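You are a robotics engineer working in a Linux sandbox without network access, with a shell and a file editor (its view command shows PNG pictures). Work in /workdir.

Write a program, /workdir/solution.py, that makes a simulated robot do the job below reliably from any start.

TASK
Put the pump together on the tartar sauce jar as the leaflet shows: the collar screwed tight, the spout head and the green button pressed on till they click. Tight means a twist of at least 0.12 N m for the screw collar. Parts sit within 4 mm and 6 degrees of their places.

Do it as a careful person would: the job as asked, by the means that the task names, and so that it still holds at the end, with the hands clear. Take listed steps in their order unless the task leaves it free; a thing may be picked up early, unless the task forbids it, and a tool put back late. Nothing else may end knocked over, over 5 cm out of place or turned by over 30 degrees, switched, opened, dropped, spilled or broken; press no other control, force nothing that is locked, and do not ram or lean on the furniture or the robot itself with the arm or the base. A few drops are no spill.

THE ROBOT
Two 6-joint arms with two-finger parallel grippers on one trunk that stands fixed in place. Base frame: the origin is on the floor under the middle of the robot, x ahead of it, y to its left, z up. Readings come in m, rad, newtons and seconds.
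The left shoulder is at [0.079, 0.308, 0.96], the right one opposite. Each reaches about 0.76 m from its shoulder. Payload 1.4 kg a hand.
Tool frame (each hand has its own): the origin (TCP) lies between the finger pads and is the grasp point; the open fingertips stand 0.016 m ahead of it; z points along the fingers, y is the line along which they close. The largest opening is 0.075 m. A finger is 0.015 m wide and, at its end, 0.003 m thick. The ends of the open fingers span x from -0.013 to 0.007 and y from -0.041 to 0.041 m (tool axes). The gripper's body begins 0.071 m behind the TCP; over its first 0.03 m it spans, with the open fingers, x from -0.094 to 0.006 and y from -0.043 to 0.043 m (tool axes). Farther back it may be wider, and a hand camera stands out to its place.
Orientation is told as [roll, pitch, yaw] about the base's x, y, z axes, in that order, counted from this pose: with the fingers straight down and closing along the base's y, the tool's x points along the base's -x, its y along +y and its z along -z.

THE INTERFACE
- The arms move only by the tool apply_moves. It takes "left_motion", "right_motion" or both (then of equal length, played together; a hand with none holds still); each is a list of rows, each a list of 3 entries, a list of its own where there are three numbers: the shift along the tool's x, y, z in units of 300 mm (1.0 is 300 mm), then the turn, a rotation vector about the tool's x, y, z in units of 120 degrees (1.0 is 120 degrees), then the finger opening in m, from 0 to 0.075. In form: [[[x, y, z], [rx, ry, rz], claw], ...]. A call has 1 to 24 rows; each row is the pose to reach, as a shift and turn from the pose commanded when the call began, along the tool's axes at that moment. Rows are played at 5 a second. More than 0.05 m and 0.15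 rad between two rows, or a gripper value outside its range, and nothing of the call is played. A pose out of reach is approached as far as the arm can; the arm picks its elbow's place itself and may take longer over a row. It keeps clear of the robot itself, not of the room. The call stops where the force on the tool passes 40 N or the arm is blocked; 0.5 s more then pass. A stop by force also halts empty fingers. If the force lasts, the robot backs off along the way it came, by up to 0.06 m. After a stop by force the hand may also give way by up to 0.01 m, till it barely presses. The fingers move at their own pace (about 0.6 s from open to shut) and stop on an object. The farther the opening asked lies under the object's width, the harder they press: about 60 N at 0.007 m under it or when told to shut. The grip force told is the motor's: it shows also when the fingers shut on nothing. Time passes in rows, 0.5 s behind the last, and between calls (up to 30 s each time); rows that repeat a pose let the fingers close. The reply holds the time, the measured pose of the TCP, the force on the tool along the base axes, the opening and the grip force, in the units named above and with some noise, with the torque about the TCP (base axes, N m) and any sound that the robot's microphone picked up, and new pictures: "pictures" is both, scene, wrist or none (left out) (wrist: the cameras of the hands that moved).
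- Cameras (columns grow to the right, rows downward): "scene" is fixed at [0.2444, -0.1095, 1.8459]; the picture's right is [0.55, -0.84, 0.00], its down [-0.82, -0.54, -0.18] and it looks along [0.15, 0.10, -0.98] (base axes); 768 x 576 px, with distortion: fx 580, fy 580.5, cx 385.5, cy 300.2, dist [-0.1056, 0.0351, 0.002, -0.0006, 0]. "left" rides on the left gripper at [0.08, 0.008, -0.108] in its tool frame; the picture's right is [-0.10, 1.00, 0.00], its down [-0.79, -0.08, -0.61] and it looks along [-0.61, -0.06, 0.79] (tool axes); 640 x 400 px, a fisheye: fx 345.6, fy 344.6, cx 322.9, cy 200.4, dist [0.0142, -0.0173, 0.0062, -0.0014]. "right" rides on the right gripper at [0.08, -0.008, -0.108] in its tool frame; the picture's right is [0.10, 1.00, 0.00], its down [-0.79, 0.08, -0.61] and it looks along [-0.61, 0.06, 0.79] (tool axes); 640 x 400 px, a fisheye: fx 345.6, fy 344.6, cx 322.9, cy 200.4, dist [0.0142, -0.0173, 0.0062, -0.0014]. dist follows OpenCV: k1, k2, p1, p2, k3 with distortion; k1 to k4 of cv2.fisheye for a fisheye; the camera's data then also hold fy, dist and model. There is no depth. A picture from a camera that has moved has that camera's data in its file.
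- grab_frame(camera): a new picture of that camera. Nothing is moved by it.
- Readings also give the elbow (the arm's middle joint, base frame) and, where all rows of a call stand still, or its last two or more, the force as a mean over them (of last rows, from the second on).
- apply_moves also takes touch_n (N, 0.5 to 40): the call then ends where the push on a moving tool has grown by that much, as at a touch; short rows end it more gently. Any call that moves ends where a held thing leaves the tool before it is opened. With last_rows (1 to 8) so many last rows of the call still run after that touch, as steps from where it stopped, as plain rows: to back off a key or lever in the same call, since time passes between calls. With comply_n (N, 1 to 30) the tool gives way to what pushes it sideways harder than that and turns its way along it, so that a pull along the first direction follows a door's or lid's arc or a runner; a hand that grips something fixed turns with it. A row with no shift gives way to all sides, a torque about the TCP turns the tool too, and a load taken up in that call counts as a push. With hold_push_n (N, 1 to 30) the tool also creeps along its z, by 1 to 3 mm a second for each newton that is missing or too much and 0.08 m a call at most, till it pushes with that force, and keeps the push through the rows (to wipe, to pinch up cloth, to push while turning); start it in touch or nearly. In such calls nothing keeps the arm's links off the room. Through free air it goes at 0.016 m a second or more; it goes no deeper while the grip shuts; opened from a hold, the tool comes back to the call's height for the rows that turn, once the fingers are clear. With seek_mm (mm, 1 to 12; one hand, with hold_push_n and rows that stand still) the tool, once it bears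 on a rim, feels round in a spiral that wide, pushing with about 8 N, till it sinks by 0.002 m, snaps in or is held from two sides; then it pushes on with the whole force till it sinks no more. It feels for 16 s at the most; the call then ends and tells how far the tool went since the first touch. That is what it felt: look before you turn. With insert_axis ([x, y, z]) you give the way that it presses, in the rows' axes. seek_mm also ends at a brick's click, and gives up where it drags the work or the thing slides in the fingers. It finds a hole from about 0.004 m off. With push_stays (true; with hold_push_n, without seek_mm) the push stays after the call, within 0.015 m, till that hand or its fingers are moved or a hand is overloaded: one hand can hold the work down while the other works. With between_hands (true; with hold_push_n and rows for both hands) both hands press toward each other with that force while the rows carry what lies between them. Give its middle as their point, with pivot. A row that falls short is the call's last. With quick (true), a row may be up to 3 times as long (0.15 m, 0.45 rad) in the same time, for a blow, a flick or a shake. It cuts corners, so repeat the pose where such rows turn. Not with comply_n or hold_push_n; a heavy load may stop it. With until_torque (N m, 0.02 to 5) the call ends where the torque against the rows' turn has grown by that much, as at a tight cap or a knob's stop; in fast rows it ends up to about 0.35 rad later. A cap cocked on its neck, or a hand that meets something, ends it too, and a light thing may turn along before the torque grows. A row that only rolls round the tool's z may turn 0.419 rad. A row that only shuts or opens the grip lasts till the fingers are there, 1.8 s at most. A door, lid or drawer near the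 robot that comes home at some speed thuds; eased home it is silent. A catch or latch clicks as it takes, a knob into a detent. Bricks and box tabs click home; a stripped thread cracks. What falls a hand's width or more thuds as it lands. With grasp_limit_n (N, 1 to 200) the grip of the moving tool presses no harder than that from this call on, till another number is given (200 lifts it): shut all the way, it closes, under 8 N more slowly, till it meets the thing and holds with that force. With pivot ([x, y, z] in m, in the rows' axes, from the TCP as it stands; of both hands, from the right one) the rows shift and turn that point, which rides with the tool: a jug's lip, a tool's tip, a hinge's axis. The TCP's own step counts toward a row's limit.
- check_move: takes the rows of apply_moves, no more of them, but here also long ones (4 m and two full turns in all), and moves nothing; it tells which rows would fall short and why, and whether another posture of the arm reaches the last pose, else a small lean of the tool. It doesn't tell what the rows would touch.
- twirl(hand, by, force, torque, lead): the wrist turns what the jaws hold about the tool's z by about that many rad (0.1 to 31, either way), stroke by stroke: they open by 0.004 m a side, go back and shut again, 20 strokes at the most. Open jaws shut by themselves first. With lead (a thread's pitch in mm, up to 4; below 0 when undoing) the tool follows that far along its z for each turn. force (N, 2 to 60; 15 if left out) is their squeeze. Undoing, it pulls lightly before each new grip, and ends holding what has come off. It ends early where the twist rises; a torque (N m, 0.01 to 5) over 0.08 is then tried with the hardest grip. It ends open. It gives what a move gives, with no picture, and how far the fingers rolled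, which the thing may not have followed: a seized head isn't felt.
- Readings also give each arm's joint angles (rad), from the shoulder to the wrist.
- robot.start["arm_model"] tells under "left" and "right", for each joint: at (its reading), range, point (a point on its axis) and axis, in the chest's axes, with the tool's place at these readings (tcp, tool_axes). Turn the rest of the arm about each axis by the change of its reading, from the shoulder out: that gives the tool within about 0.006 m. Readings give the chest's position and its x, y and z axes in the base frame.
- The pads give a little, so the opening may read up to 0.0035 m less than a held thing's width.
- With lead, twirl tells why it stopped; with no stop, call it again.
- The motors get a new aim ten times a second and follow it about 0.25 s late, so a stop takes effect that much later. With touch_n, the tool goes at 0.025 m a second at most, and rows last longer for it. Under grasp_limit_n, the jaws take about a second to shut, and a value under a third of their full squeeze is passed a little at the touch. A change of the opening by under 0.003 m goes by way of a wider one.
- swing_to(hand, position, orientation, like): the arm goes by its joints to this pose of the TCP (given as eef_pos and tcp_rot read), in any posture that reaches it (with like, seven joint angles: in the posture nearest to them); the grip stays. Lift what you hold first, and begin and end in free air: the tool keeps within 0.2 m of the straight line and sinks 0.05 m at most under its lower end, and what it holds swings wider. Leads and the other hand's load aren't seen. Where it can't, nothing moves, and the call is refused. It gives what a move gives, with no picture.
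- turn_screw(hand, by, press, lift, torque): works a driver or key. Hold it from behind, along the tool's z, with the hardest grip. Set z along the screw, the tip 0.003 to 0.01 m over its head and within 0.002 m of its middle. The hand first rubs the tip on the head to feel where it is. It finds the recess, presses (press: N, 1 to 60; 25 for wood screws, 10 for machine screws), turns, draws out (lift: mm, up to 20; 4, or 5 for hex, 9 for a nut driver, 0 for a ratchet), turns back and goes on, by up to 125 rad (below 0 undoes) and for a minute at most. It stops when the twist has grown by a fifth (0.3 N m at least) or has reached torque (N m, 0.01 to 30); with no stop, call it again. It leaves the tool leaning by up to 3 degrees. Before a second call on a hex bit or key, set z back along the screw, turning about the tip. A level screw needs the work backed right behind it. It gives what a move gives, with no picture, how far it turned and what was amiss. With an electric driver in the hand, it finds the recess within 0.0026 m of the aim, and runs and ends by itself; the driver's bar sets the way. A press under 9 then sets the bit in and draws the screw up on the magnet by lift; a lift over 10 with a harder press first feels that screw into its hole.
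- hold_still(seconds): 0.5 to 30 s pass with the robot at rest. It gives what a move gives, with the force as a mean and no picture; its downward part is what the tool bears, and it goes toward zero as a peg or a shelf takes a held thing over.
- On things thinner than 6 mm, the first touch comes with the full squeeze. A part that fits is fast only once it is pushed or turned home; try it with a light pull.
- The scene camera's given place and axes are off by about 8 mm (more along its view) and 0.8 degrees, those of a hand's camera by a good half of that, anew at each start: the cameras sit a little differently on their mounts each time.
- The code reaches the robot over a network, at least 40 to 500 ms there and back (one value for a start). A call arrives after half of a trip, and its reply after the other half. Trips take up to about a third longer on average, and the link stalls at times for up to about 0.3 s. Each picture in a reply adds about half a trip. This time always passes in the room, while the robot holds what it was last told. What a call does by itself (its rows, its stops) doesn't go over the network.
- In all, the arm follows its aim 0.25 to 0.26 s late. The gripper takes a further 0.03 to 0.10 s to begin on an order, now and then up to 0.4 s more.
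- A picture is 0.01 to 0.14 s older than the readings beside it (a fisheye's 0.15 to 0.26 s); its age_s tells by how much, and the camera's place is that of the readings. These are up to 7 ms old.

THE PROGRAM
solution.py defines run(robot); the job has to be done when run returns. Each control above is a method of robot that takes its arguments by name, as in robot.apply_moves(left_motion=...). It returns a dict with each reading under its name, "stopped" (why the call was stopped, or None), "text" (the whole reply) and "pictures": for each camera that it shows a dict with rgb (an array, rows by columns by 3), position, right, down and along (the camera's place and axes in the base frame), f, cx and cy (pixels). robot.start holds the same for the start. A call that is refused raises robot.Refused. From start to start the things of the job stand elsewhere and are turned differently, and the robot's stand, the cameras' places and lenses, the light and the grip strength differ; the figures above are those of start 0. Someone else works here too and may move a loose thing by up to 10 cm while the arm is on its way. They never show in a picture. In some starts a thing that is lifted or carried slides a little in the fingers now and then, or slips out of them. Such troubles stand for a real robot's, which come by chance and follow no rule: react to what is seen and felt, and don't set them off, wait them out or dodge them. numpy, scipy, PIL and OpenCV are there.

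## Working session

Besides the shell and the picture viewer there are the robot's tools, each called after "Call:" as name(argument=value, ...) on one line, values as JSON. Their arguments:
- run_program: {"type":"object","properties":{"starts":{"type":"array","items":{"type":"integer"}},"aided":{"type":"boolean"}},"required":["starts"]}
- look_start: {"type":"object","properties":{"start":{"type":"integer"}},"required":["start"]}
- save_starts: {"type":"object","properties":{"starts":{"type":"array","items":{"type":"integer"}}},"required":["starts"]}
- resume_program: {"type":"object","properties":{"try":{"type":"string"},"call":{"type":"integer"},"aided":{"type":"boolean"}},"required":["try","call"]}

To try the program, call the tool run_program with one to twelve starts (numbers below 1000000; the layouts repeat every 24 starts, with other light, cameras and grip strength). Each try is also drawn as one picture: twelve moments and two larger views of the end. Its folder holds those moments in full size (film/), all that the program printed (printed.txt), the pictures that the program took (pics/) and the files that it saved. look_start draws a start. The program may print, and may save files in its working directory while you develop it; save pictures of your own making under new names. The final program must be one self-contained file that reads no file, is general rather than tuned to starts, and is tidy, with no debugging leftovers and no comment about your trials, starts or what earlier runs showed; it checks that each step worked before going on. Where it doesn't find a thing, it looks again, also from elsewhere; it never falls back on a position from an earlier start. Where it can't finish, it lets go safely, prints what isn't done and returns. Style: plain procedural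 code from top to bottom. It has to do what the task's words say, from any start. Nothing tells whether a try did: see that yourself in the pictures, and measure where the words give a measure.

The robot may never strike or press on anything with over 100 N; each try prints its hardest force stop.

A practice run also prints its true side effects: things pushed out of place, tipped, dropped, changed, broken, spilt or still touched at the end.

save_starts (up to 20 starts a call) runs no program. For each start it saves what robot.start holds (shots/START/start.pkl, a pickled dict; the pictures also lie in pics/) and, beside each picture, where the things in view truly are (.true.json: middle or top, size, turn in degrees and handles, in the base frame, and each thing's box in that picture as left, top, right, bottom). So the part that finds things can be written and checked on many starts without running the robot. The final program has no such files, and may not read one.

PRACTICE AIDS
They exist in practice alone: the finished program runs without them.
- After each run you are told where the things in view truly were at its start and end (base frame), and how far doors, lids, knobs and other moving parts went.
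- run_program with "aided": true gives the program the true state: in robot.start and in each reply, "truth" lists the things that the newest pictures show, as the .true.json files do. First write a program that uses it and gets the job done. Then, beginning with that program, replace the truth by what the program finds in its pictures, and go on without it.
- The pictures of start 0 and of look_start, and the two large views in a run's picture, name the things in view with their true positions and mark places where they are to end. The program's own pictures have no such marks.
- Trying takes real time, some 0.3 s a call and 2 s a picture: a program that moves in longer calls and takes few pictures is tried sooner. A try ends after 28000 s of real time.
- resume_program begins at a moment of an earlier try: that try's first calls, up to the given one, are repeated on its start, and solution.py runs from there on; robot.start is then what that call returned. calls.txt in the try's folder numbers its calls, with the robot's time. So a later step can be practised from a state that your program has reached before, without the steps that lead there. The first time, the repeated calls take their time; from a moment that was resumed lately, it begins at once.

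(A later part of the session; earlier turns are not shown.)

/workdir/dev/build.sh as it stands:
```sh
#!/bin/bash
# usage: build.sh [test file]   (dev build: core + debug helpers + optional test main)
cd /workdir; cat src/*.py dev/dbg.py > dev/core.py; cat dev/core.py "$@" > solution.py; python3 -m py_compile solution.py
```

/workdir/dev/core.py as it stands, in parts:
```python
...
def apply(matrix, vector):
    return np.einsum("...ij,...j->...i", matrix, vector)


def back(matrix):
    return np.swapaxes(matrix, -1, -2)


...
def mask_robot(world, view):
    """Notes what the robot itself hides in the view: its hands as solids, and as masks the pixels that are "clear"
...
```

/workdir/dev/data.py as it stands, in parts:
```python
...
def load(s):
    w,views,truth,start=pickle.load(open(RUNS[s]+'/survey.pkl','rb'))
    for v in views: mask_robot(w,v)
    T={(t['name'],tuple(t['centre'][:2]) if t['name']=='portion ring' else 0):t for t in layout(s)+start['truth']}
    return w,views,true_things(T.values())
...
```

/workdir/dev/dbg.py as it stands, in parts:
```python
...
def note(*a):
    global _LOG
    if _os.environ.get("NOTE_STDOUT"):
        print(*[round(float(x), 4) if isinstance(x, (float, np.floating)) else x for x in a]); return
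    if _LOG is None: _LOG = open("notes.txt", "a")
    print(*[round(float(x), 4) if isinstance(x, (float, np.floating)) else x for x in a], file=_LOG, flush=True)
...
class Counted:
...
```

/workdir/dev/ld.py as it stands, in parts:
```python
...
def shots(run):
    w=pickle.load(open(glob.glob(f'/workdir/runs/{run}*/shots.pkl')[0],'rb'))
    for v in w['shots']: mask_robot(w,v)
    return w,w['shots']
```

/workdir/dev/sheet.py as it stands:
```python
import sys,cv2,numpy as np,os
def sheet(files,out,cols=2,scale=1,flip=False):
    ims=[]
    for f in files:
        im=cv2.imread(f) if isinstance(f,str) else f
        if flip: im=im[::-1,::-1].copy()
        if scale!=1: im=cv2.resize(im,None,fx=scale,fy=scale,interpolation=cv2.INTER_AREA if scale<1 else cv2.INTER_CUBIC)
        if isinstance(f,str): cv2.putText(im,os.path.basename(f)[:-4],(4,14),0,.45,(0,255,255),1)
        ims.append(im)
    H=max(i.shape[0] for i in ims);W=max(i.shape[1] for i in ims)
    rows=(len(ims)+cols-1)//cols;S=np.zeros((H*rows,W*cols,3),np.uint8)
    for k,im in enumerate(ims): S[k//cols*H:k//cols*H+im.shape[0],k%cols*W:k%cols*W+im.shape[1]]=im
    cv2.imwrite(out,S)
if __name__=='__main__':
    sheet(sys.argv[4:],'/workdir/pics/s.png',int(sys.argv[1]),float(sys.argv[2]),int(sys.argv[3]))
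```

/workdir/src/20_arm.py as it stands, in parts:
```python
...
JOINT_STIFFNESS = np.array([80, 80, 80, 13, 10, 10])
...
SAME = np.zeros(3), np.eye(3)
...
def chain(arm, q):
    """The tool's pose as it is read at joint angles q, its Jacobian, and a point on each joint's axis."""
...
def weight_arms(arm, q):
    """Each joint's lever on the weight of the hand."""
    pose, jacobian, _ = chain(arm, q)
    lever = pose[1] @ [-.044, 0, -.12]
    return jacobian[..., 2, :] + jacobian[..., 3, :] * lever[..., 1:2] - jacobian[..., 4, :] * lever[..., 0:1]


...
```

```bash
cd /workdir; cat src/60_act.py dev/dbg.py dev/data.py dev/t_survey.py dev/t_m1.py dev/f2.py
```

```text
# ---------------------------------------------------------------- taking and setting down

def set_fingers(world, arm, opening, **options):
    arm["opening"] = opening
    return command(world, {arm["name"]: [arm["aim"]] * 2}, **options)


def freedom(*spreads, axes=np.eye(3), about=np.zeros(3)):
    """Shifts along and turns about the axes, the turns round a point that far from the thing's origin."""
    columns = np.kron(np.eye(2), axes) * spreads
    columns[:3] += np.cross(about, columns[3:].T).T
    return columns


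def take(world, arm, thing, grip):
    """Grips a thing and lifts it clear."""
    kind, things = thing["kind"], lying(world, thing)
    width, lift, goal = GRIPS[kind][1], lift_height(thing), compose(thing["pose"], grip)
    park(world, other_arm(world, arm))
    roomy = room(things, arm_balls(arm, solve(arm, raised(goal, .003))[0], width + .026)) > 0
    arm["opening"] = min(width + (.024 if roomy else .014), WIDE)
    travel(world, arm, solve(arm, raised(goal, lift))[0])
    before = thing["pose"]
    fit([thing], [freedom(.002, .002, .0003, .003, .003, .03 * (kind in ("lid", "spout")))], look(world, arm), things, .006)
    note("take", kind, arm["name"], "score", thing["score"], thing["seen"], "moved", pose_error(thing["pose"], before) * 1e3)  #DBG
    if thing["score"] < .15 or norm(thing["pose"][0] - before[0]) > .006:
        thing["lost"] = True
        raise Setback(f"the {kind} isn't where it was")
    goal = compose(thing["pose"], grip)
    go_straight(world, arm, raised(goal, .006))
    settle(world, arm, goal, PINCH, (.0013, .0012, .03))
    set_fingers(world, arm, 0, grasp_limit_n=30)
    note("gripped", kind, arm["gap"], world["reply"][arm["name"] + "_gripper_force"], pose_error(goal, tool_pose(arm)) * 1e3)  #DBG
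    if not .65 * width < arm["gap"] < width + .003:
        set_fingers(world, arm, min(width + .014, WIDE))
        go_straight(world, arm, raised(goal, lift))
        thing["lost"] = True
        raise Setback(f"the fingers missed the {kind}")
    position, axes = compose(invert(tool_pose(arm)), thing["pose"])
    centred = position - [0, spot((position, axes), GRIPS[kind][0] + .008)[1], 0]
    arm["held"] = thing
    thing.update({"grasp": (centred, axes), "least gap": arm["gap"] - .012 * (arm["gap"] > .036 and kind == "barrel") - .004})
    go_straight(world, arm, raised(tool_pose(arm), .02), .005)
    go_straight(world, arm, raised(goal, lift))


def hold_pose(arm, place):
    """The tool's pose that brings what it holds to the place."""
    return compose(place, invert(arm["held"]["grasp"]))


def let_go(world, arm, rise):
    """Opens the fingers a little and draws the hand up."""
    arm["held"] = None
    set_fingers(world, arm, min(arm["gap"] + .016, WIDE))
    go_straight(world, arm, raised(tool_pose(arm), rise), .008)


def set_down(world, arm, place):
    """Stands what the hand holds at the place."""
    thing = arm["held"]
    place = plan_place(world, arm, place, .04)
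    if place is None:
        raise Setback(f"the {thing['kind']} can't be set down there")
    travel(world, arm, solve(arm, hold_pose(arm, raised(place, .04)))[0])
    go_straight(world, arm, hold_pose(arm, raised(place, .008)))
    settle(world, arm, hold_pose(arm, raised(place, .004)), thing["grasp"][0], (.003, .002, .03), 5)
    go_straight(world, arm, hold_pose(arm, raised(place, -.003)), .003, free=False)
    note("set down", thing["kind"], pose_error(thing["pose"], place) * 1e3, arm["force"])  #DBG
    thing["pose"] = np.r_[thing["pose"][0][:2], place[0][2]], place[1]
    let_go(world, arm, lift_height(thing))


# ---------------------------------------------------------------- setting parts in

# For each part: what it goes on or into, the height of the mouth there, how high up the part it meets that, and how deep it goes.
MOUNTS = {"lid": ("jar", .124, 0, .007), "barrel": ("lid", .0343, 0, .120), "ball": ("barrel", .134, 0, -.001), "spring": ("barrel", .134, 0, .046),
          "plunger": ("barrel", .134, 0, .042), "collar": ("plunger", .1043, 0, .075), "ring": ("plunger", .1043, 0, .045),
          "spout": ("plunger", .1043, 0, .010), "button": ("spout", .0385, 0, .004)}


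def named(world, kind):
    return next(thing for thing in world["things"] if thing["kind"] == kind)


def mouth_pose(world, kind):
    """Where a part is when it just meets what it goes on or into."""
    base, height, lead, _ = MOUNTS[kind]
    axes = named(world, "jar")["pose"][1]
    return spot(named(world, base)["pose"], height) - UP * lead, turn(yaw_of(axes) * UP)


def measure(world, arm, watcher, search):
    """Finds how the held part lies in the fingers and where its base is, with both hands' cameras."""
    thing = arm["held"]
    base, views = named(world, MOUNTS[thing["kind"]][0]), look(world, arm, watcher)
    thing["pose"] = compose(tool_pose(arm), thing["grasp"])
    position, axes = tool_pose(arm)
    about, twist = position + axes @ PINCH - thing["pose"][0], .04 * (thing["kind"] in ("lid", "spout"))
    anchors = [other for other in world["things"] if other["kind"] in ("jar", "lid") and other is not thing and other is not base]
    wobble = .03 if base["kind"] in ("plunger", "spout") else .003
    freedoms = [freedom(.003, .002, .002, .02, .06, .02 + twist, axes=axes, about=about), freedom(.001, .001, .0005, wobble, wobble, .01)]
    freedoms += [freedom(.0004, .0004, .0002, .001, .001, .004) for _ in anchors]
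    slack = [freedom(*[.0007] * 3, *[.002] * 3) * (1 if view["ties"] > 25 else 4) for view in views]
    before = thing["pose"], base["pose"], views[0]["pose"], views[1]["pose"]  #DBG
    fit([thing, base] + anchors, freedoms, views, lying(world, base, *anchors), search, slack)
    note("measure", [(t["kind"], round(t["score"], 2), int(t["seen"])) for t in [thing, base] + anchors], *[pose_error(b["pose"], a) * 1e3 for a, b in zip(before, [thing, base] + views)])  #DBG
    for view in views: view["fitted"] = [dict(t) for t in world["things"]]  #DBG
    note("   truth", [(t["name"][-7:], t["centre"], t["tilt"], t["yaw"]) for t in world["reply"].get("truth", []) if t["centre"][2] > .8])  #DBG
    thing["grasp"] = compose(invert(tool_pose(arm)), thing["pose"])


def line_up(world, arm):
    """Brings the held part to just over its place, true to a fraction of a millimetre. Returns that place."""
    thing, watcher = arm["held"], other_arm(world, arm)
    kind, depth = thing["kind"], MOUNTS[thing["kind"]][3]
    seat = plan_place(world, arm, raised(mouth_pose(world, kind), -depth), depth + .025)
    if seat is None:
        raise Setback(f"the {kind} can't be set in as it is held")
    travel(world, arm, solve(arm, hold_pose(arm, raised(seat, depth + .025)))[0])
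    if not watch(world, watcher, mouth_pose(world, kind)[0] + UP * .01, arm, depth + .03):
        raise Setback("no view of the work")
    measure(world, arm, watcher, .006)
    for count in range(5):
        spin = wrap(yaw_of(mouth_pose(world, kind)[1]) - yaw_of(seat[1]), GRIPS[kind][2]) if GRIPS[kind][2] else 0
        mouth = mouth_pose(world, kind)[0], turn(spin * UP) @ seat[1]
        error = pose_error(raised(mouth, .004), thing["pose"])
        note("line up", kind, count, error * 1e3)  #DBG
        if norm(error[:2]) < .0006 and abs(error[2]) < .003 and norm(error[3:]) < .02:
            break
        if error[2] < -.008:
            go_straight(world, arm, hold_pose(arm, raised(mouth, .007)), .008)
        settle(world, arm, hold_pose(arm, raised(mouth, .004)), thing["grasp"][0], (.0005, .0018, .012))
        measure(world, arm, watcher, 0)
    return mouth


import time as _time, pickle as _pickle, os as _os
np.set_printoptions(suppress=True, precision=2, linewidth=200)
_LOG = None
def note(*a):
    global _LOG
    if _os.environ.get("NOTE_STDOUT"):
        print(*[round(float(x), 4) if isinstance(x, (float, np.floating)) else x for x in a]); return
    if _LOG is None: _LOG = open("notes.txt", "a")
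    print(*[round(float(x), 4) if isinstance(x, (float, np.floating)) else x for x in a], file=_LOG, flush=True)
def dump(name, thing):
    _pickle.dump(thing, open(name + ".pkl", "wb"))
def bare(world):
    return {k: v for k, v in world.items() if k not in ("robot", "reply")}
def resume(robot, path):
    got = _pickle.load(open("/workdir/runs/" + path + ".pkl", "rb"))
    world = got[0] if isinstance(got, tuple) else got
    world["robot"] = Counted(robot, world.get("n", 0))
    take_readings(world, robot.start)
    return world
def go(world, name, p, R, pictures=None, pace=1.0, opening=None):
    arm = world["arms"][name]
    if opening is not None: arm["opening"] = opening
    q, ok = solve(arm, (np.array(p, float), R))
    if not ok: note("NO IK", name, p)
    return follow(world, {name: joint_line(arm, arm["q"], q, pace) + [q] * 2}, **({"pictures": pictures} if pictures else {}))
def line(world, name, p, R=None, step=.012, opening=None, free=True, **o):
    arm = world["arms"][name]
    if opening is not None: arm["opening"] = opening
    goal = np.array(p, float), tool_pose(arm)[1] if R is None else R
    rows = tool_line(arm, goal, step)
    r = follow(world, {name: rows + rows[-1:]}, free, **o)
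    note("line", name, goal[0] * 1e3, "err", pose_error(goal, tool_pose(arm)) * 1e3, "F", arm["force"], "gap", arm["gap"])
    return r
def truth_of(r, name):
    return [t for t in r.get("truth", []) if name in t["name"]]
def min_tilt(arm, p, yaw, lift=.06):
    for tilt in np.arange(0, 1.2, .04):
        if all(solve(arm, (np.array(p) + [0, 0, dz], tool_axes(yaw, tilt)))[1] for dz in (0, lift)): return tilt + .03 * (tilt > 0)
def grip(world, name, opening, **o):
    arm = world["arms"][name]; arm["opening"] = opening
    r = command(world, {name: [arm["aim"]] * 6}, **o); note("grip", name, arm["gap"], r[name + "_gripper_force"], r["text"][-120:] if "click" in r["text"] else "")
    return r
def snap(world, name, tag=None):
    r = world["robot"].grab_frame(camera=name)
    v = new_view(world, name, r["pictures"][name]); v["pose"] = expected_pose(world, v); v["tag"] = tag; v["truth"] = r.get("truth")
    v["tools"] = {n: tool_pose(a) for n, a in world["arms"].items()}
    world.setdefault("shots", []).append(v)
    return v
def cam_at(arm, eye, target):
    """tool pose with the camera at eye and target in the free part of the picture"""
    d = np.array(target) - eye
    R = tool_axes(np.arctan2(d[1], d[0]), np.arctan2(np.hypot(d[0], d[1]), -d[2]) - .42)
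    return np.array(eye) - R @ arm["camera"][0], R
def dev_pick(world, name, p, width, yaw=None, limit=30):
    arm = world["arms"][name]; p = np.array(p, float)
    if yaw is None: yaw = np.arctan2(p[1] - .3 * arm["side"], p[0] - .06)
    tilt = min_tilt(arm, p, yaw); R = tool_axes(yaw, tilt); note("pick", p, yaw, tilt)
    hi = p - R[:, 2] * (.96 - p[2]) * .5 + UP * (.96 - p[2]) * .55
    for _ in range(12):
        if not solve(arm, (hi, R))[1]: hi = hi - heading(yaw) * .01
    go(world, name, hi, R, opening=min(WIDE, width + .022))
    line(world, name, p + [0, 0, .045], R); snap(world, name, "pre")
    line(world, name, p + [0, 0, .005], R, step=.008)
    settle(world, arm, (p, R), within=(.001, .0015, .03))
    grip(world, name, 0, grasp_limit_n=limit); snap(world, name, "grip")
    line(world, name, p + [0, 0, .05], R)
    go(world, name, hi, R)
    return p, R, hi, min(WIDE, width + .022)
def dev_put(world, name, p, R, hi, opening):
    arm = world["arms"][name]
    go(world, name, hi, R); line(world, name, p + [0, 0, .045], R); line(world, name, p + [0, 0, .008], R, step=.008)
    settle(world, arm, (p + [0, 0, .005], R), within=(.001, .002, .03)); line(world, name, p - [0, 0, .001], R, step=.003, free=False)
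    grip(world, name, opening); line(world, name, p + [0, 0, .05], R); go(world, name, hi, R)

import signal as _signal
def _late(*a): raise TimeoutError("watchdog")
def watchdog(real=1200, cpu=300):
    _signal.signal(_signal.SIGALRM, _late); _signal.alarm(real)
    _signal.signal(_signal.SIGPROF, _late); _signal.setitimer(_signal.ITIMER_PROF, cpu)
if "/runs/" in _os.getcwd(): watchdog()

class Counted:
    def __init__(s, robot, n=0): s._r, s.n, s.start, s.Refused = robot, n, robot.start, robot.Refused
    def __getattr__(s, k):
        f = getattr(s._r, k)
        def g(**a):
            s.n += 1
            return f(**a)
        return g
def checkpoint(world, tag):
    note("CHECKPOINT", tag, "call", world["robot"].n, "t", world["reply"]["t"], "cpu", _time.process_time())
    dump(tag, dict({k: v for k, v in bare(world).items() if k not in ("shots", "log", "views")}, n=world["robot"].n))
def dump_shots(world):
    keep = ("rgb", "pose", "name", "f", "fy", "cx", "cy", "dist", "model", "arms", "q", "play", "gap", "truth", "fitted", "ties", "t", "given", "aim")
    dump("shots", dict(bare(world), views=None, shots=[{k: v[k] for k in keep if k in v} for v in world.get("shots", [])]))
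KIND={'steel sauce jar':'jar','square jar lid':'lid','pump barrel':'barrel','valve ball':'ball','pump spring':'spring','pump plunger':'plunger','portion ring':'ring','screw collar':'collar','spout head':'spout','push button':'button','grey pump board':'pump board','grey spout board':'spout board'}
def tell(world, *kinds):
    r = world["reply"]
    note("   truth", [(KIND[t["name"]], t["centre"], t["foot_top_z"], t["tilt"], t["yaw"]) for t in r.get("truth", []) if t["name"] in KIND and (KIND[t["name"]] in kinds or not kinds and t["centre"][2] > .79)])
import glob,pickle,os
from core import *
from lay import layout
from sheet import sheet
KIND={'steel sauce jar':'jar','square jar lid':'lid','pump barrel':'barrel','valve ball':'ball','pump spring':'spring','pump plunger':'plunger','portion ring':'ring','screw collar':'collar','spout head':'spout','push button':'button','grey pump board':'pump board','grey spout board':'spout board'}
RUNS={int(d.split('start')[1])%24:d for d in glob.glob('/workdir/runs/006_*')+glob.glob('/workdir/runs/01[23]_*')}
def true_things(T):
    out=[]
    for t in T:
        k=KIND.get(t['name'])
        if not k: continue
        R=turn([0,0,np.radians(t['yaw'])+(np.pi/2 if 'board' in k else 0)]);c=np.array(t['centre'],float);c[2]=t['foot_top_z'][0]
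        if k=='spout': c=c+R@[.038,0,0]
        out.append(dict(kind=k,pose=(c,R),tilt=t['tilt'] if k!='ball' else 0,name=t['name'],centre=np.array(t['centre'])))
    return out
def load(s):
    w,views,truth,start=pickle.load(open(RUNS[s]+'/survey.pkl','rb'))
    for v in views: mask_robot(w,v)
    T={(t['name'],tuple(t['centre'][:2]) if t['name']=='portion ring' else 0):t for t in layout(s)+start['truth']}
    return w,views,true_things(T.values())
def overlay(v,things,centre,half,size=300,others=()):
    p=project(v,np.array(centre));k=size/(2*half)
    M=np.array([[-k,0,size/2+k*p[0]],[0,-k,size/2+k*p[1]]])
    im=cv2.warpAffine(v['rgb'][...,::-1].copy(),M,(size,size),flags=cv2.INTER_CUBIC)
    for t in things:
        P,_=edges(t,v['pose'][0]);px,ok=in_sight(v,P,placed(thing_solids(list(things)+list(others))+v['solids']))
        for q in px[ok]@M[:,:2].T+M[:,2]: cv2.circle(im,tuple(np.round(q*16).astype(int)),16,(0,0,255),-1,cv2.LINE_AA,4)
    return im

def true_world(s):
    w,views,_=load(s);W=pickle.load(open(RUNS[s]+'/world.pkl','rb'));T=[]
    for t in W['things']:
        if not any(o['kind']==t['kind'] and norm(o['pose'][0]-t['pose'][0])<.01 for o in T): T.append(t)
    w['things']=[];return w,views,T
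def run(robot):
    world = new_world(robot)
    for arm in world["arms"].values():
        p, R = arm["tool"]
        swing(world, arm, solve(arm, (np.array([.3, .42 * arm["side"], 1.0]), tool_axes(0., .1)))[0])
    t = _time.process_time()
    views = look_round(world)
    note("cpu", _time.process_time() - t, [v["ties"] for v in views], len(world["marks"]))
    for v in views: note(v["name"], pose_error(expected_pose(world, v), v["pose"]) * 1e3)
    for a in world["arms"].values(): note(a["errors"] * 1e3, a["lag"] * 1e3)
    paths = {n: joint_line(a, a["q"], solve(a, (np.array([.2, .5 * a["side"], 1.0]), tool_axes(0.3 * a["side"], .1)))[0]) for n, a in world["arms"].items()}
    r = follow(world, paths, pictures="scene")
    v = new_view(world, "scene", r["pictures"]["scene"]); register(world, [v], .01); note("scene", v["ties"], pose_error(v["given"], v["pose"]) * 1e3)
    dump("survey", (bare(world), views + [v], r.get("truth"), {k: x for k, x in robot.start.items() if k != "pictures"}))
def do(world, kind, k=0):
    thing = [t for t in world["things"] if t["kind"] == kind][k]; depth = MOUNTS[kind][3]
    cost, arm, grip_ = plan_grip(world, thing, raised(mouth_pose(world, kind), -depth), depth + .03)
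    note("PLAN", kind, cost, arm and arm["name"], world.get("dbg"))
    take(world, arm, thing, grip_); checkpoint(world, kind + str(k) + "_taken")
    mouth = line_up(world, arm); checkpoint(world, kind + str(k) + "_lined")
    return thing, arm, mouth
def sink(world, arm, mouth, depths, pics=False):
    for d in depths:
        r = go_straight(world, arm, hold_pose(arm, raised(mouth, -d)), .004, free=False, **({"pictures": "wrist"} if pics else {}))
        note(" sink", d, pose_error(arm["held"]["pose"], mouth) * 1e3, "F", arm["force"], r["text"][r["text"].find("sound"):][:80] if "sound" in r["text"] else "")
        if pics: tell(world)
def run(robot):
    watchdog(2400, 600)
    world = resume(robot, "013_start22/world")
    try:
        for kind, ds in (("lid", (.003, .008, .014)), ("barrel", (.006, .03, .07, .11, .125)), ("ball", (-.001,)), ("spring", (.004, .02, .046)), ("plunger", (.004, .02, .04, .05))):
            thing, arm, mouth = do(world, kind)
            sink(world, arm, mouth, ds)
            if kind in ("ball", "spring"): world["things"] = [t for t in world["things"] if t is not thing]
            let_go(world, arm, .05)
            views = look(world, arm, other_arm(world, arm)); tell(world)
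            if kind not in ("ball", "spring"):
                b = thing["pose"]; fit([thing], [freedom(.002, .002, .003, .02, .02, .02)], views, lying(world, thing), .004)
                note("SEATED", kind, thing["score"], thing["pose"][0] * 1e3, turn_vector(thing["pose"][1]), pose_error(thing["pose"], b) * 1e3)
            checkpoint(world, kind + "_done")
    finally:
        dump_shots(world)
from data import *
import time,sys,core
ORDER=["pump board","spout board","leaflet","jar","lid","ring","ring","button","spout","spring","barrel","plunger","collar","ball"]
for s in map(int,sys.argv[1:]):
    w,views,T=true_world(s);t0=time.time();log=[];core.note=lambda *a:log.append(a)
    survey(w,views);miss=14-len(w['things']);out=[str([(l['pose'][0][:2],round(np.degrees(yaw_of(l['pose'][1])))) for l in w['things'][:1]])];TT={KIND[t['name']]:t['tilt'] for t in layout(s) if t['name'] in KIND}
    for g in w['things']:
        tt=[t for t in T if t['kind']==g['kind']]
        if not tt: continue
        t=min(tt,key=lambda t:norm(middle_of(t)-middle_of(g)));d=norm(middle_of(t)-middle_of(g))*1e3
        a=np.degrees(np.arccos(min(abs(t['pose'][1][:,2]@g['pose'][1][:,2]),1)));y=np.degrees(wrap(yaw_of(t['pose'][1])-yaw_of(g['pose'][1]),np.pi/2 if g['kind'] in('jar','lid') else 2*np.pi))*(g['kind'] in UNROUND)
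        if d>1.5 or a>3.5 or abs(y)>1.5 or g['score']<.25: out.append('%s %.2f d%.1f a%.0f(%.0f) y%.0f'%(g['kind'],g['score'],d,a,np.degrees(lean_of(g['pose'][1])),y))
    jar=named(w,'jar');read_label(w,views);k=int(round(wrap(yaw_of([t for t in T if t['kind']=='jar'][0]['pose'][1])-yaw_of(jar['pose'][1]))/np.pi*2))%4
    print(s,'%.0fs'%(time.time()-t0),miss,*out,flush=True)
    pickle.dump((w['things'],log,w['behind']),open('/tmp/found%d.pkl'%s,'wb'))
```

```bash
cd /workdir; ls; ls runs | head -60; ls /tmp/*.png | head -60; cat dev/leaf.py; cat dev/lay.py
```

```text
__pycache__
dev
pics
runs
shots
solution.py
src
start0
003_start1
004_start1
004_start3
004_start8
005_start1
005_start12
005_start25
006_start0
006_start1
006_start2
007_start1
008_start1
009_start1
010_start1
011_start1
012_start27
012_start28
012_start29
012_start30
012_start31
012_start32
012_start33
012_start34
012_start35
012_start36
012_start37
013_start14
013_start15
013_start16
013_start17
013_start18
013_start19
013_start20
013_start21
013_start22
013_start23
014_start22
015_start1
015_start2
import cv2,numpy as np,pickle,json,glob,sys
sys.path.insert(0,'dev')
from core import *
from sheet import sheet
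im=cv2.imread('runs/007_start1/pics/027_right.png')[::-1,::-1]
a=cv2.resize(im[250:400,120:470],None,fx=4,fy=4,interpolation=cv2.INTER_CUBIC)
tiles=[]
for s in range(24):
    st=pickle.load(open(f'shots/{s}/start.pkl','rb'))
    v=dict(st['pictures']['scene']); v['pose']=(np.array(v['position']),np.array([v['right'],v['down'],v['along']]).T)
    T=json.load(open(f'shots/{s}/pics/000_scene.true.json'))
    T=T if isinstance(T,list) else T.get('things',T)
    lf=[t for t in T if 'leaflet' in t['name']]
    y0=lf[0]['centre'][1] if lf else 0
    u,w=np.meshgrid(np.linspace(.24,-.24,350),np.linspace(.3,-.03,200))
    P=np.stack([.73+w*.62,y0+u,.74+w*.8],-1)
    tiles.append(cv2.remap(v['rgb'][...,::-1],project(v,P).astype(np.float32),None,cv2.INTER_CUBIC))
sheet(tiles,'pics/t.png',4)
cv2.imwrite('pics/s.png',a)
import json,glob,numpy as np
def layout(s):
    out={}
    for k in (s,s+24):
        for f in sorted(glob.glob(f'/workdir/shots/{k}/pics/000_*.true.json')):
            T=json.load(open(f)); T=T if isinstance(T,list) else T.get('things',T)
            for t in T:
                out.setdefault((t['name'],tuple(np.round(t['centre'],2)) if 'ring' in t['name'].split() else 0),t)
    return list(out.values())
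short={'steel sauce jar':'J','square jar lid':'L','pump barrel':'B','valve ball':'o','pump spring':'S','pump plunger':'P','portion ring':'r','screw collar':'C','spout head':'H','push button':'G','grey pump board':'pb','grey spout board':'sb'}
if __name__=='__main__':
    import cv2
    from sheet import sheet
    ims=[]
    for s in range(24):
        im=np.full((210,400,3),235,np.uint8)
        px=lambda p:(int(200-p[1]*360),int(210-(p[0]-.2)*360))
        for side in (-1,1):
            for r in (.45,.6): cv2.circle(im,px((.06,.3*side)),int(r*360),(200,200,200),1)
        for t in sorted(layout(s),key=lambda t:-t['size'][0]):
            n=short.get(t['name'])
            if not n: continue
            a=np.radians(t['yaw']);R=np.array([[np.cos(a),-np.sin(a)],[np.sin(a),np.cos(a)]])
            col={'pb':(170,170,170),'sb':(170,170,170),'J':(0,0,0),'L':(110,110,110),'r':(255,60,0),'G':(0,150,0),'o':(0,0,255)}.get(n,(120,0,120))
            if n in('pb','sb','J','L','H'):
                P=np.array([px(t['centre'][:2]+R@(np.array(c)*t['size'][:2]/2)) for c in((-1,-1),(1,-1),(1,1),(-1,1))]);cv2.polylines(im,[P],True,col,1)
                if n=='J': cv2.line(im,px(t['centre']),px(t['centre'][:2]+R@[-.09,0]),col,1)
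            else: cv2.circle(im,px(t['centre']),max(2,int(t['size'][0]*180)),col,1)
            if n not in('pb','sb','J'): cv2.putText(im,n+(str(t['tilt']) if t['tilt']>4 else ''),(px(t['centre'])[0]+5,px(t['centre'])[1]),0,.38,col,1)
        cv2.putText(im,str(s),(3,14),0,.5,(0,0,200),1);cv2.rectangle(im,(0,0),(399,209),(0,0,0))
        ims.append(im)
    sheet(ims,'/workdir/pics/s.png',4)ls: cannot access '/tmp/*.png': No such file or directory
```

View /workdir/start0/pics/000_scene.png

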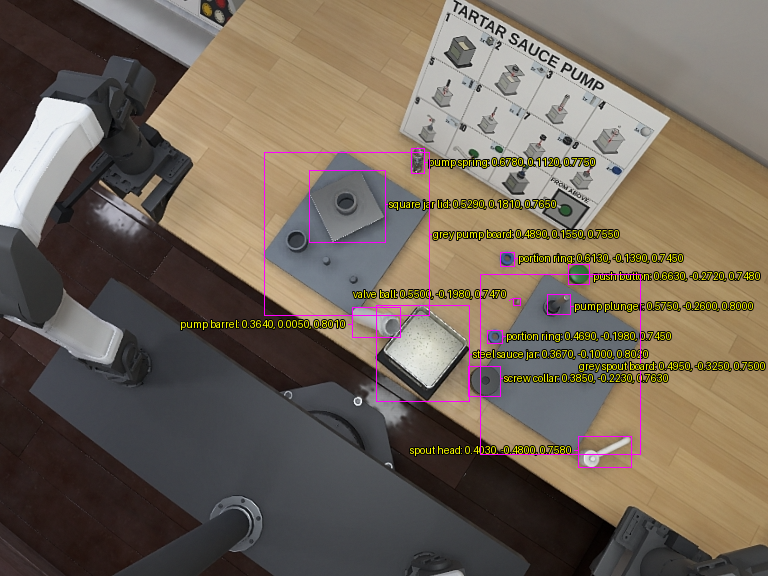

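```bash
cd /workdir/dev; timeout 100 python3 lay.py; cat t_j.py; cat ../runs/015_start1/notes.txt | cut -c1-220 | tail -40
```

```text
def run(robot):
    world = new_world(robot); A = world["arms"]; rec = []
    for arm in A.values():
        swing(world, arm, solve(arm, (np.array([.3, .42 * arm["side"], 1.0]), tool_axes(0., .1)))[0])
    P = {n: solve(a, (np.array([.5, .2 * a["side"], 1.0]), tool_axes(-.3 * a["side"], .4)))[0] for n, a in A.items()}
    follow(world, {n: joint_line(a, a["q"], P[n]) + [P[n]] for n, a in A.items()})
    def step(tag, aims, rows=1):
        r = command(world, {n: [aims[n]] * rows for n in A})
        for n, a in A.items(): rec.append((tag, n, r["t"], a["aim"].copy(), a["q"].copy(), np.array(r[n + "_joint angles"])[JOINTS], np.array(r[n + "_eef_pos"]), np.array(r[n + "_tcp_rot"]), np.array(r[n + "_force"])))
    for _ in range(3): step("still", {n: a["aim"] for n, a in A.items()})
    for _ in range(3): step("centre", {n: a["q"] if _ == 0 else a["aim"] for n, a in A.items()})
    for j, s in ((3, .003), (4, .003), (1, .005)):
        for way, count in ((1, 9), (-1, 14)):
            for _ in range(count): step(j, {n: a["aim"] + np.eye(6)[j] * s * way for n, a in A.items()})
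        step(j, {n: a["aim"] + np.eye(6)[j] * s * 4 for n, a in A.items()})
    dump("rec", (rec, A))cat: ../runs/015_start1/notes.txt: No such file or directory
```

View /workdir/pics/s.png

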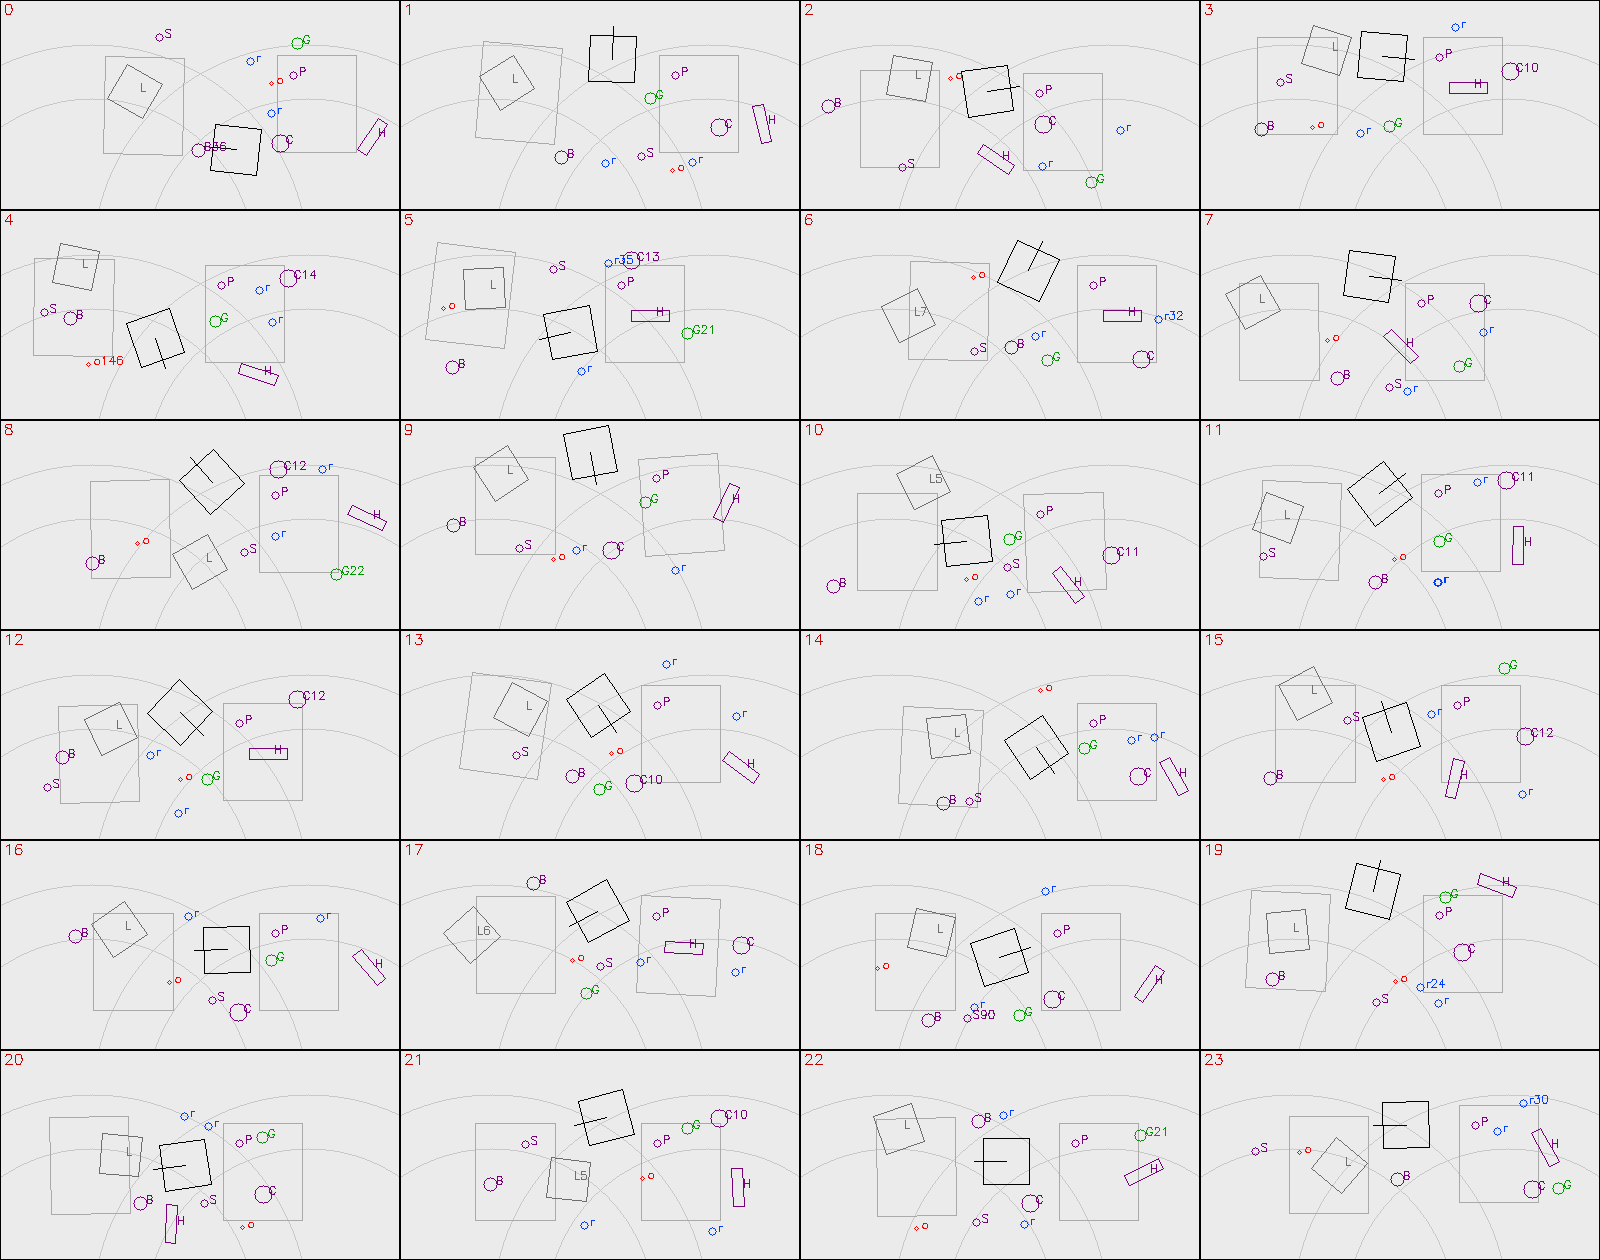

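```bash
cd /workdir/dev; cat ld.py; cat >> dbg.py <<'EOF'

def heard(reply):
    text = reply.get("text", "")
    lines = [l for l in text.split("\n") if any(w in l.lower() for w in ("click", "sound", "thud", "crack", "heard", "microphone"))]
    if lines: note("HEARD", reply["t"], lines)
EOF
python3 - <<'EOF'
import re
s=open('/workdir/dev/data.py').read()
s=s.replace("    for v in views: mask_robot(w,v)\n","    for a in w['arms'].values(): a.setdefault('fix',SAME)\n    for v in views: mask_robot(w,v)\n")
open('/workdir/dev/data.py','w').write(s)
s=open('/workdir/dev/dbg.py').read()
s=s.replace('''    world["robot"] = Counted(robot, world.get("n", 0))\n''','''    world["robot"] = Counted(robot, world.get("n", 0))\n    for a in world["arms"].values(): a.setdefault("fix", SAME)\n''')
open('/workdir/dev/dbg.py','w').write(s)
EOF
./build.sh; cat > k1.py <<'EOF'
from data import *
W=pickle.load(open('/workdir/runs/014_start22/shots.pkl','rb'))
L=W['log'];print(len(L))
for name,arm in W['arms'].items():
    arm['fix']=SAME
    R=[l for l in L if l[0]==name]
    q=np.array([l[2] for l in R]);aim=np.array([l[3] for l in R]);F=np.array([np.r_[l[4],l[5]] for l in R])
    tau=-apply(back(chain(arm,q)[1]),F)
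    for j in range(6):
        A=np.c_[aim[:,j]-q[:,j],np.ones(len(q)),weight_arms(arm,q)[:,j]]
        c=np.linalg.lstsq(A,tau[:,j],rcond=None)[0]
        print(name,j,c,'resid rad',np.std(tau[:,j]-A@c)/c[0]*1e3,'plain',np.std(tau[:,j]/JOINT_STIFFNESS[j]-A[:,0])*1e3,np.mean(tau[:,j]/JOINT_STIFFNESS[j]-A[:,0])*1e3)
    print('axis6 in tool',(arm['points']-arm['tool'][0])@arm['tool'][1])
EOF
timeout 100 python3 k1.py; ls ../runs/00[789]_start1 ../runs/01[01]_start1; cat ../runs/014_start22/notes.txt | cut -c1-200 | head -120
```

```text
from data import *
def shots(run):
    w=pickle.load(open(glob.glob(f'/workdir/runs/{run}*/shots.pkl')[0],'rb'))
    for v in w['shots']: mask_robot(w,v)
    return w,w['shots']
250
left 0 [25.99  0.01  0.  ] resid rad 8.947642775276837 plain 3.8832706022905894 0.2735530137870829
left 1 [14.91  0.83  1.81] resid rad 49.05649530457668 plain 19.339654347366736 8.892033108006158
left 2 [62.53 -1.34 -4.85] resid rad 9.001714738144527 plain 7.632074152265928 1.364355918942787
left 3 [-5.86  0.3   2.04] resid rad -112.0286911986547 plain 55.2914367922218 24.24481423120664
left 4 [ 2.3   0.01 -6.95] resid rad 36.91168392449827 plain 10.750847641194543 1.1178635141243054
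left 5 [   1.95    0.02 -807.19] resid rad 18.875062573121394 plain 7.148010947553125 1.3147142661548221
axis6 in tool [[ 0.21  0.23  0.08]
 [ 0.19  0.22  0.04]
 [ 0.14  0.17 -0.22]
 [-0.04  0.   -0.24]
 [-0.07 -0.03 -0.17]
 [-0.04  0.   -0.13]]
right 0 [62.37  0.03  0.  ] resid rad 4.1362453428815416 plain 3.527915945503699 0.549338419531398
right 1 [50.46  0.54  0.21] resid rad 15.829231088575174 plain 16.23960347874885 4.797983378757887
right 2 [57.45 -0.41 -1.68] resid rad 5.292135401062116 plain 4.415976436214543 0.09114402143060286
right 3 [15.14 -0.29 -8.55] resid rad 31.381635717372237 plain 42.53127493984616 23.91202483801175
right 4 [ 9.17  0.07 11.24] resid rad 12.434209462970692 plain 11.773912776519987 1.2466036227497734
right 5 [  -2.09   -0.1  2477.03] resid rad -21.94620436324564 plain 6.074445854194855 -0.3105427574360138
axis6 in tool [[ 0.27 -0.08  0.05]
 [ 0.25 -0.07  0.01]
 [ 0.2  -0.06 -0.25]
 [-0.04  0.   -0.24]
 [-0.08  0.01 -0.17]
 [-0.04 -0.   -0.13]]
../runs/007_start1:
calls.txt
film
film.png
notes.txt
pics
printed.txt
ramp.pkl
shots.pkl
solution.py

../runs/008_start1:
calls.txt
film
film.png
pics
printed.txt
solution.py

../runs/009_start1:
calls.txt
film
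film.png
fine.pkl
pics
printed.txt
solution.py

../runs/010_start1:
calls.txt
film
film.png
notes.txt
pics
printed.txt
shots.pkl
solution.py

../runs/011_start1:
notes.txt
pics
printed.txt
solution.py
PLAN lid 1.0489 left [330.  23.]
travel left 0 spare 0.01 ends [35. 35.] rows 17
  look left 0 ties 42 [ 0.07 -0.01  0.12 -0.39 -0.63  0.45]
take lid left score 0.4935 122 moved [ 0.29 -0.18 -0.2  -0.62  0.08 -1.29]
  settled 2 [-0.13 -0.48 -0.63 -2.12 -1.35  3.18]
gripped lid 0.0426 27.9 [-1.94 -1.66 -0.84  1.22  6.06  0.1 ]
CHECKPOINT lid0_taken call 19 t 68.2 cpu 3.6567
travel left 5 spare 0.002 ends [35.   24.96] rows 17
watch right 0.8 0.2 0.28 2.4298
travel right 0 spare 0.01 ends [35. 35.] rows 16
  look left 1 ties 20 [ 0.02 -0.12 -0.69  2.77  0.11 -1.55]
  look right 2 ties 0 [-0.  0.  0.  0.  0.  0.]
measure [('lid', np.float64(0.49), 269), ('jar', np.float64(0.52), 160)] [-1.77 -0.59 -0.64  3.38  0.36  3.23] [ 0.15  0.33 -0.08  1.07 -0.55 -1.28] [-0.53 -0.6   0.19  0.93  2.03 -4.03] [ 1.64 -0.01 
   truth [('uce jar', [0.474, -0.019, 0.802], 0, -90.0), ('jar lid', [0.465, -0.02, 0.898], 2, 0.0), (' barrel', [0.584, 0.059, 0.807], 0, 174.0), ('plunger', [0.525, -0.21, 0.801], 0, -90.0), ('leafl
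line up lid 0 [  7.89   0.04 -12.2  -21.3  -25.03   4.47]
  settled 7 [ 0.32  0.25  0.73 -0.84 -2.49  4.17]
  look left 3 ties 13 [ 0.01  0.11  0.07  1.45 -0.67 -0.57]
  look right 4 ties 0 [-0.  0.  0.  0. -0. -0.]
measure [('lid', np.float64(0.43), 269), ('jar', np.float64(0.49), 143)] [  0.56   0.59  -0.72  -0.09 -10.3   -0.22] [-0.18 -0.1   0.04  0.68  0.61  5.36] [-0.4  -0.71 -1.58  6.84 -1.03 -4.88] [ 0.94 
   truth [('uce jar', [0.474, -0.019, 0.802], 0, -90.0), ('jar lid', [0.474, -0.019, 0.885], 1, 0.0), (' barrel', [0.584, 0.059, 0.807], 0, 174.0), ('plunger', [0.525, -0.21, 0.801], 0, -90.0), ('leaf
line up lid 1 [-0.28 -0.67  1.35 -1.2   7.83 10.11]
  unsettled [0.65 0.02 1.72 2.66 3.08 2.93]
  look left 5 ties 13 [-0.15  0.11  0.2  -0.08 -0.45  1.09]
  look right 6 ties 0 [ 0. -0. -0. -0. -0.  0.]
measure [('lid', np.float64(0.46), 270), ('jar', np.float64(0.5), 132)] [ 0.71  0.42  0.44 -1.3  -0.89  7.57] [-0.31 -0.01 -0.07  0.8  -0.55 -1.26] [ 0.27 -0.47 -1.    7.77  0.23 -2.98] [ 1.24 -0.62  
   truth [('uce jar', [0.474, -0.019, 0.802], 0, -90.0), ('jar lid', [0.473, -0.019, 0.885], 0, 1.0), (' barrel', [0.584, 0.059, 0.807], 0, 174.0), ('plunger', [0.525, -0.21, 0.801], 0, -90.0), ('leaf
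line up lid 2 [-0.01 -0.15  0.92  5.27  6.01 -6.11]
CHECKPOINT lid0_lined call 46 t 106.9 cpu 9.3055
 sink 0.003 [ 0.47  1.2  -6.33  4.52  3.6   5.53] F [-1.7  1.6 -1.1] 
 sink 0.008 [ 1.65  0.31 -6.41 -2.97 -4.29  4.9 ] F [ 5.  -3.9  1.5] 
 sink 0.014 [ 1.64  0.64 -7.26 -5.22 -5.47  4.79] F [ 0.  -0.5  6.3] 
  look left 7 ties 25 [ 0.06  0.48 -0.11  2.61 -0.24  1.65]
  look right 8 ties 0 [ 0. -0. -0.  0.  0. -0.]
   truth [('jar', [0.474, -0.019, 0.802], [0.74, 0.865], 0, -90.0), ('lid', [0.474, -0.019, 0.875], [0.858, 0.893], 0, 0.0), ('barrel', [0.584, 0.059, 0.807], [0.74, 0.874], 0, 174.0), ('plunger', [0.
SEATED lid 0.3223 [473.76 -22.37 856.98] [-0.   -0.01  0.  ] [ 1.   -0.18 -0.18  3.6  -1.01 -0.91]
CHECKPOINT lid_done call 52 t 116.2 cpu 10.7664
PLAN barrel 0.6957 left [165.  42.]
travel right 0 spare 0.01 ends [35. 35.] rows 16
travel left 0 spare 0.0024 ends [35. 35.] rows 5
  look left 9 ties 20 [ 0.09 -0.02  0.28  1.16 -1.9  -1.41]
take barrel left score 0.3351 88 moved [-0.57  0.21 -0.05  0.29  0.01 -0.  ]
  settled 3 [-1.24  0.37  0.29 -1.21 -1.6   2.62]
gripped barrel 0.0297 28.2 [-0.11  1.06  1.19 -2.44 -4.34  2.88]
CHECKPOINT barrel0_taken call 62 t 138.4 cpu 14.3526
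travel left 81 spare 0.0049 ends [35.  29.9] rows 13
watch right 0.8 0.2 0.28 2.4431
travel right 0 spare 0.01 ends [35. 35.] rows 16
  look left 10 ties 20 [ 0.01 -0.04  0.11 -1.47  0.06  0.17]
  look right 11 ties 0 [ 0. -0. -0. -0. -0.  0.]
measure [('barrel', np.float64(0.36), 186), ('lid', np.float64(0.43), 136), ('jar', np.float64(0.43), 18)] [-0.12  0.25 -0.43 -1.3  -7.48 -0.21] [-0.19  0.8  -0.03  2.31  2.9   3.72] [-1.01  0.73  0.7
   truth [('uce jar', [0.474, -0.019, 0.802], 0, -90.0), ('jar lid', [0.474, -0.019, 0.875], 0, 0.0), (' barrel', [0.473, -0.023, 0.98], 1, 165.0), ('plunger', [0.525, -0.21, 0.801], 0, -90.0), ('leaf
line up barrel 0 [  2.48   2.32 -16.62  -1.59   3.53   4.52]
  settled 6 [-0.03 -0.38 -0.6  -5.19  0.15  3.39]
  look left 12 ties 28 [ 0.11 -0.19  0.01  0.59  0.11  0.01]
  look right 13 ties 0 [-0.  0.  0.  0.  0.  0.]
measure [('barrel', np.float64(0.33), 191), ('lid', np.float64(0.39), 137), ('jar', np.float64(0.47), 22)] [ 0.88  0.45 -0.28  6.05 -2.48 -0.17] [0.03 0.   0.05 1.59 2.32 0.71] [-0.14  0.34 -0.06  0.6
   truth [('uce jar', [0.474, -0.019, 0.802], 0, -90.0), ('jar lid', [0.474, -0.019, 0.875], 0, 0.0), (' barrel', [0.476, -0.02, 0.963], 1, 165.0), ('plunger', [0.525, -0.21, 0.801], 0, -90.0), ('leaf
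line up barrel 1 [ -0.72  -0.55  -0.19 -11.64   2.35   3.48]
  settled 1 [-0.03  0.16 -0.06 -7.8  -2.75  7.94]
  look left 14 ties 26 [ 0.01 -0.46 -0.05  0.43 -0.89 -2.47]
  look right 15 ties 0 [-0.  0.  0.  0. -0. -0.]
measure [('barrel', np.float64(0.33), 190), ('lid', np.float64(0.39), 136), ('jar', np.float64(0.5), 27)] [-0.31 -0.64 -0.06 -0.   -0.13 -0.11] [0.14 0.17 0.06 1.73 2.17 3.38] [-0.11  0.14 -0.23  0.36
   truth [('uce jar', [0.474, -0.019, 0.802], 0, -90.0), ('jar lid', [0.474, -0.019, 0.875], 0, 0.0), (' barrel', [0.475, -0.022, 0.963], 1, 164.0), ('plunger', [0.525, -0.21, 0.801], 0, -90.0), ('lea
line up barrel 2 [ 0.61  1.24  0.15 -8.   -2.32  8.31]
  unsettled [ 0.54 -0.58  0.73 -7.02 -6.28  2.26]
  look left 16 ties 22 [ 0.05 -0.23  0.09  0.63 -0.61 -0.77]
  look right 17 ties 0 [-0.  0.  0.  0. -0. -0.]
measure [('barrel', np.float64(0.32), 189), ('lid', np.float64(0.4), 138), ('jar', np.float64(0.5), 27)] [ 0.13  0.38 -0.52  0.48  0.02 -0.2 ] [-0.27 -0.1  -0.04  1.17  1.58  0.79] [-0.38 -0.01 -0.03 
   truth [('uce jar', [0.474, -0.019, 0.802], 0, -90.0), ('jar lid', [0.474, -0.019, 0.875], 0, 0.0), (' barrel', [0.475, -0.019, 0.963], 1, 165.0), ('plunger', [0.525, -0.21, 0.801], 0, -90.0), ('lea
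line up barrel 3 [ 0.33 -0.76  1.22 -7.62 -6.35  2.9 ]
  settled 12 [-0.33  0.06  0.95 -3.58 -4.71  2.53]
  look left 18 ties 27 [ 0.11 -0.26 -0.19  2.95 -0.01  0.34]
  look right 19 ties 0 [-0.  0.  0.  0.  0.  0.]
measure [('barrel', np.float64(0.33), 191), ('lid', np.float64(0.39), 138), ('jar', np.float64(0.49), 26)] [ 0.24  0.61  0.03  2.59 -0.31 -0.32] [ 0.14 -0.39  0.08  0.87  1.55 -2.1 ] [-0.14  0.24 -0.1
   truth [('uce jar', [0.474, -0.019, 0.802], 0, -90.0), ('jar lid', [0.474, -0.019, 0.875], 0, 0.0), (' barrel', [0.476, -0.02, 0.962], 1, 165.0), ('plunger', [0.525, -0.21, 0.801], 0, -90.0), ('leaf
line up barrel 4 [-0.26 -0.82  1.19 -7.06 -4.72  2.5 ]
  settled 2 [-0.06 -0.4   0.98 -8.27 -2.6   4.49]
  look left 20 ties 25 [-0.02 -0.18 -0.11  1.1  -0.37 -0.74]
  look right 21 ties 0 [ 0. -0.  0.  0.  0.  0.]
measure [('barrel', np.float64(0.31), 190), ('lid', np.float64(0.39), 138), ('jar', np.float64(0.5), 29)] [-0.46 -0.21 -0.57 -0.61  2.5  -0.19] [-0.01  0.05 -0.02  0.84  1.12  1.68] [-0.23  0.1  -0.18
   truth [('uce jar', [0.474, -0.019, 0.802], 0, -90.0), ('jar lid', [0.474, -0.019, 0.875], 0, 0.0), (' barrel', [0.475, -0.02, 0.963], 1, 165.0), ('plunger', [0.525, -0.21, 0.801], 0, -90.0), ('leaf
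CHECKPOINT barrel0_lined call 106 t 201.2 cpu 27.8406
 sink 0.006 [-1.78  1.86 -6.22  8.71  7.61 -6.08] F [ 4.9 -3.2  2.2] 
 sink 0.03 [ -1.36   0.48 -26.53   2.94   0.89  -5.75] F [ 3.4 -3.2  2.4] 
 sink 0.07 [ -2.34   1.72 -73.77   8.53   9.77  -3.23] F [-0.2 -0.9  1.1] 
 sink 0.11 [  -2.31    0.82 -110.89    6.86    7.14   -3.84] F [-0.1  0.1  1.8] 
 sink 0.125 [  -0.22   -1.08 -118.64    2.16   -0.56   -1.98] F [-1.5  0.9  7.5] 
  look left 22 ties 13 [-0.03 -0.01 -0.01 -0.58 -0.   -0.33]
  look right 23 ties 0 [-0.  0.  0.  0. -0. -0.]
   truth [('jar', [0.474, -0.019, 0.802], [0.74, 0.865], 0, -90.0), ('lid', [0.475, -0.02, 0.875], [0.858, 0.893], 0, 0.0), ('barrel', [0.476, -0.02, 0.842], [0.775, 0.909], 0, 165.0), ('plunger', [0.
SEATED barrel 0.2435 [473.78 -23.43 771.97] [-0.01  0.    2.87] [ 0.25 -0.25 -0.78 -5.14 -5.59  0.08]
CHECKPOINT barrel_done call 114 t 219.5 cpu 29.3773
PLAN ball 0.9253 right [225.  30.]
travel left 0 spare 0.01 ends [35. 35.] rows 25
travel right 0 spare 0.0092 ends [35. 35.] rows 15
  look right 24 ties 0 [0. 0. 0. 0. 0. 0.]
take ball right score 0.1602 20 moved [ 1.58  0.76  0.05 -0.01  0.02  0.  ]
  unsettled [  2.13   0.61  -3.22   6.35 -20.47  -2.87]
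STOPPED stopped in row 1 (right hand): the force on the tool passed its limit at 40 N (the readings are from after the stop); the commanded pose is now the measured one
gripped ball 0.0102 0.1 [ -4.21 -13.52  -6.54 -48.89   3.79   0.72]
```

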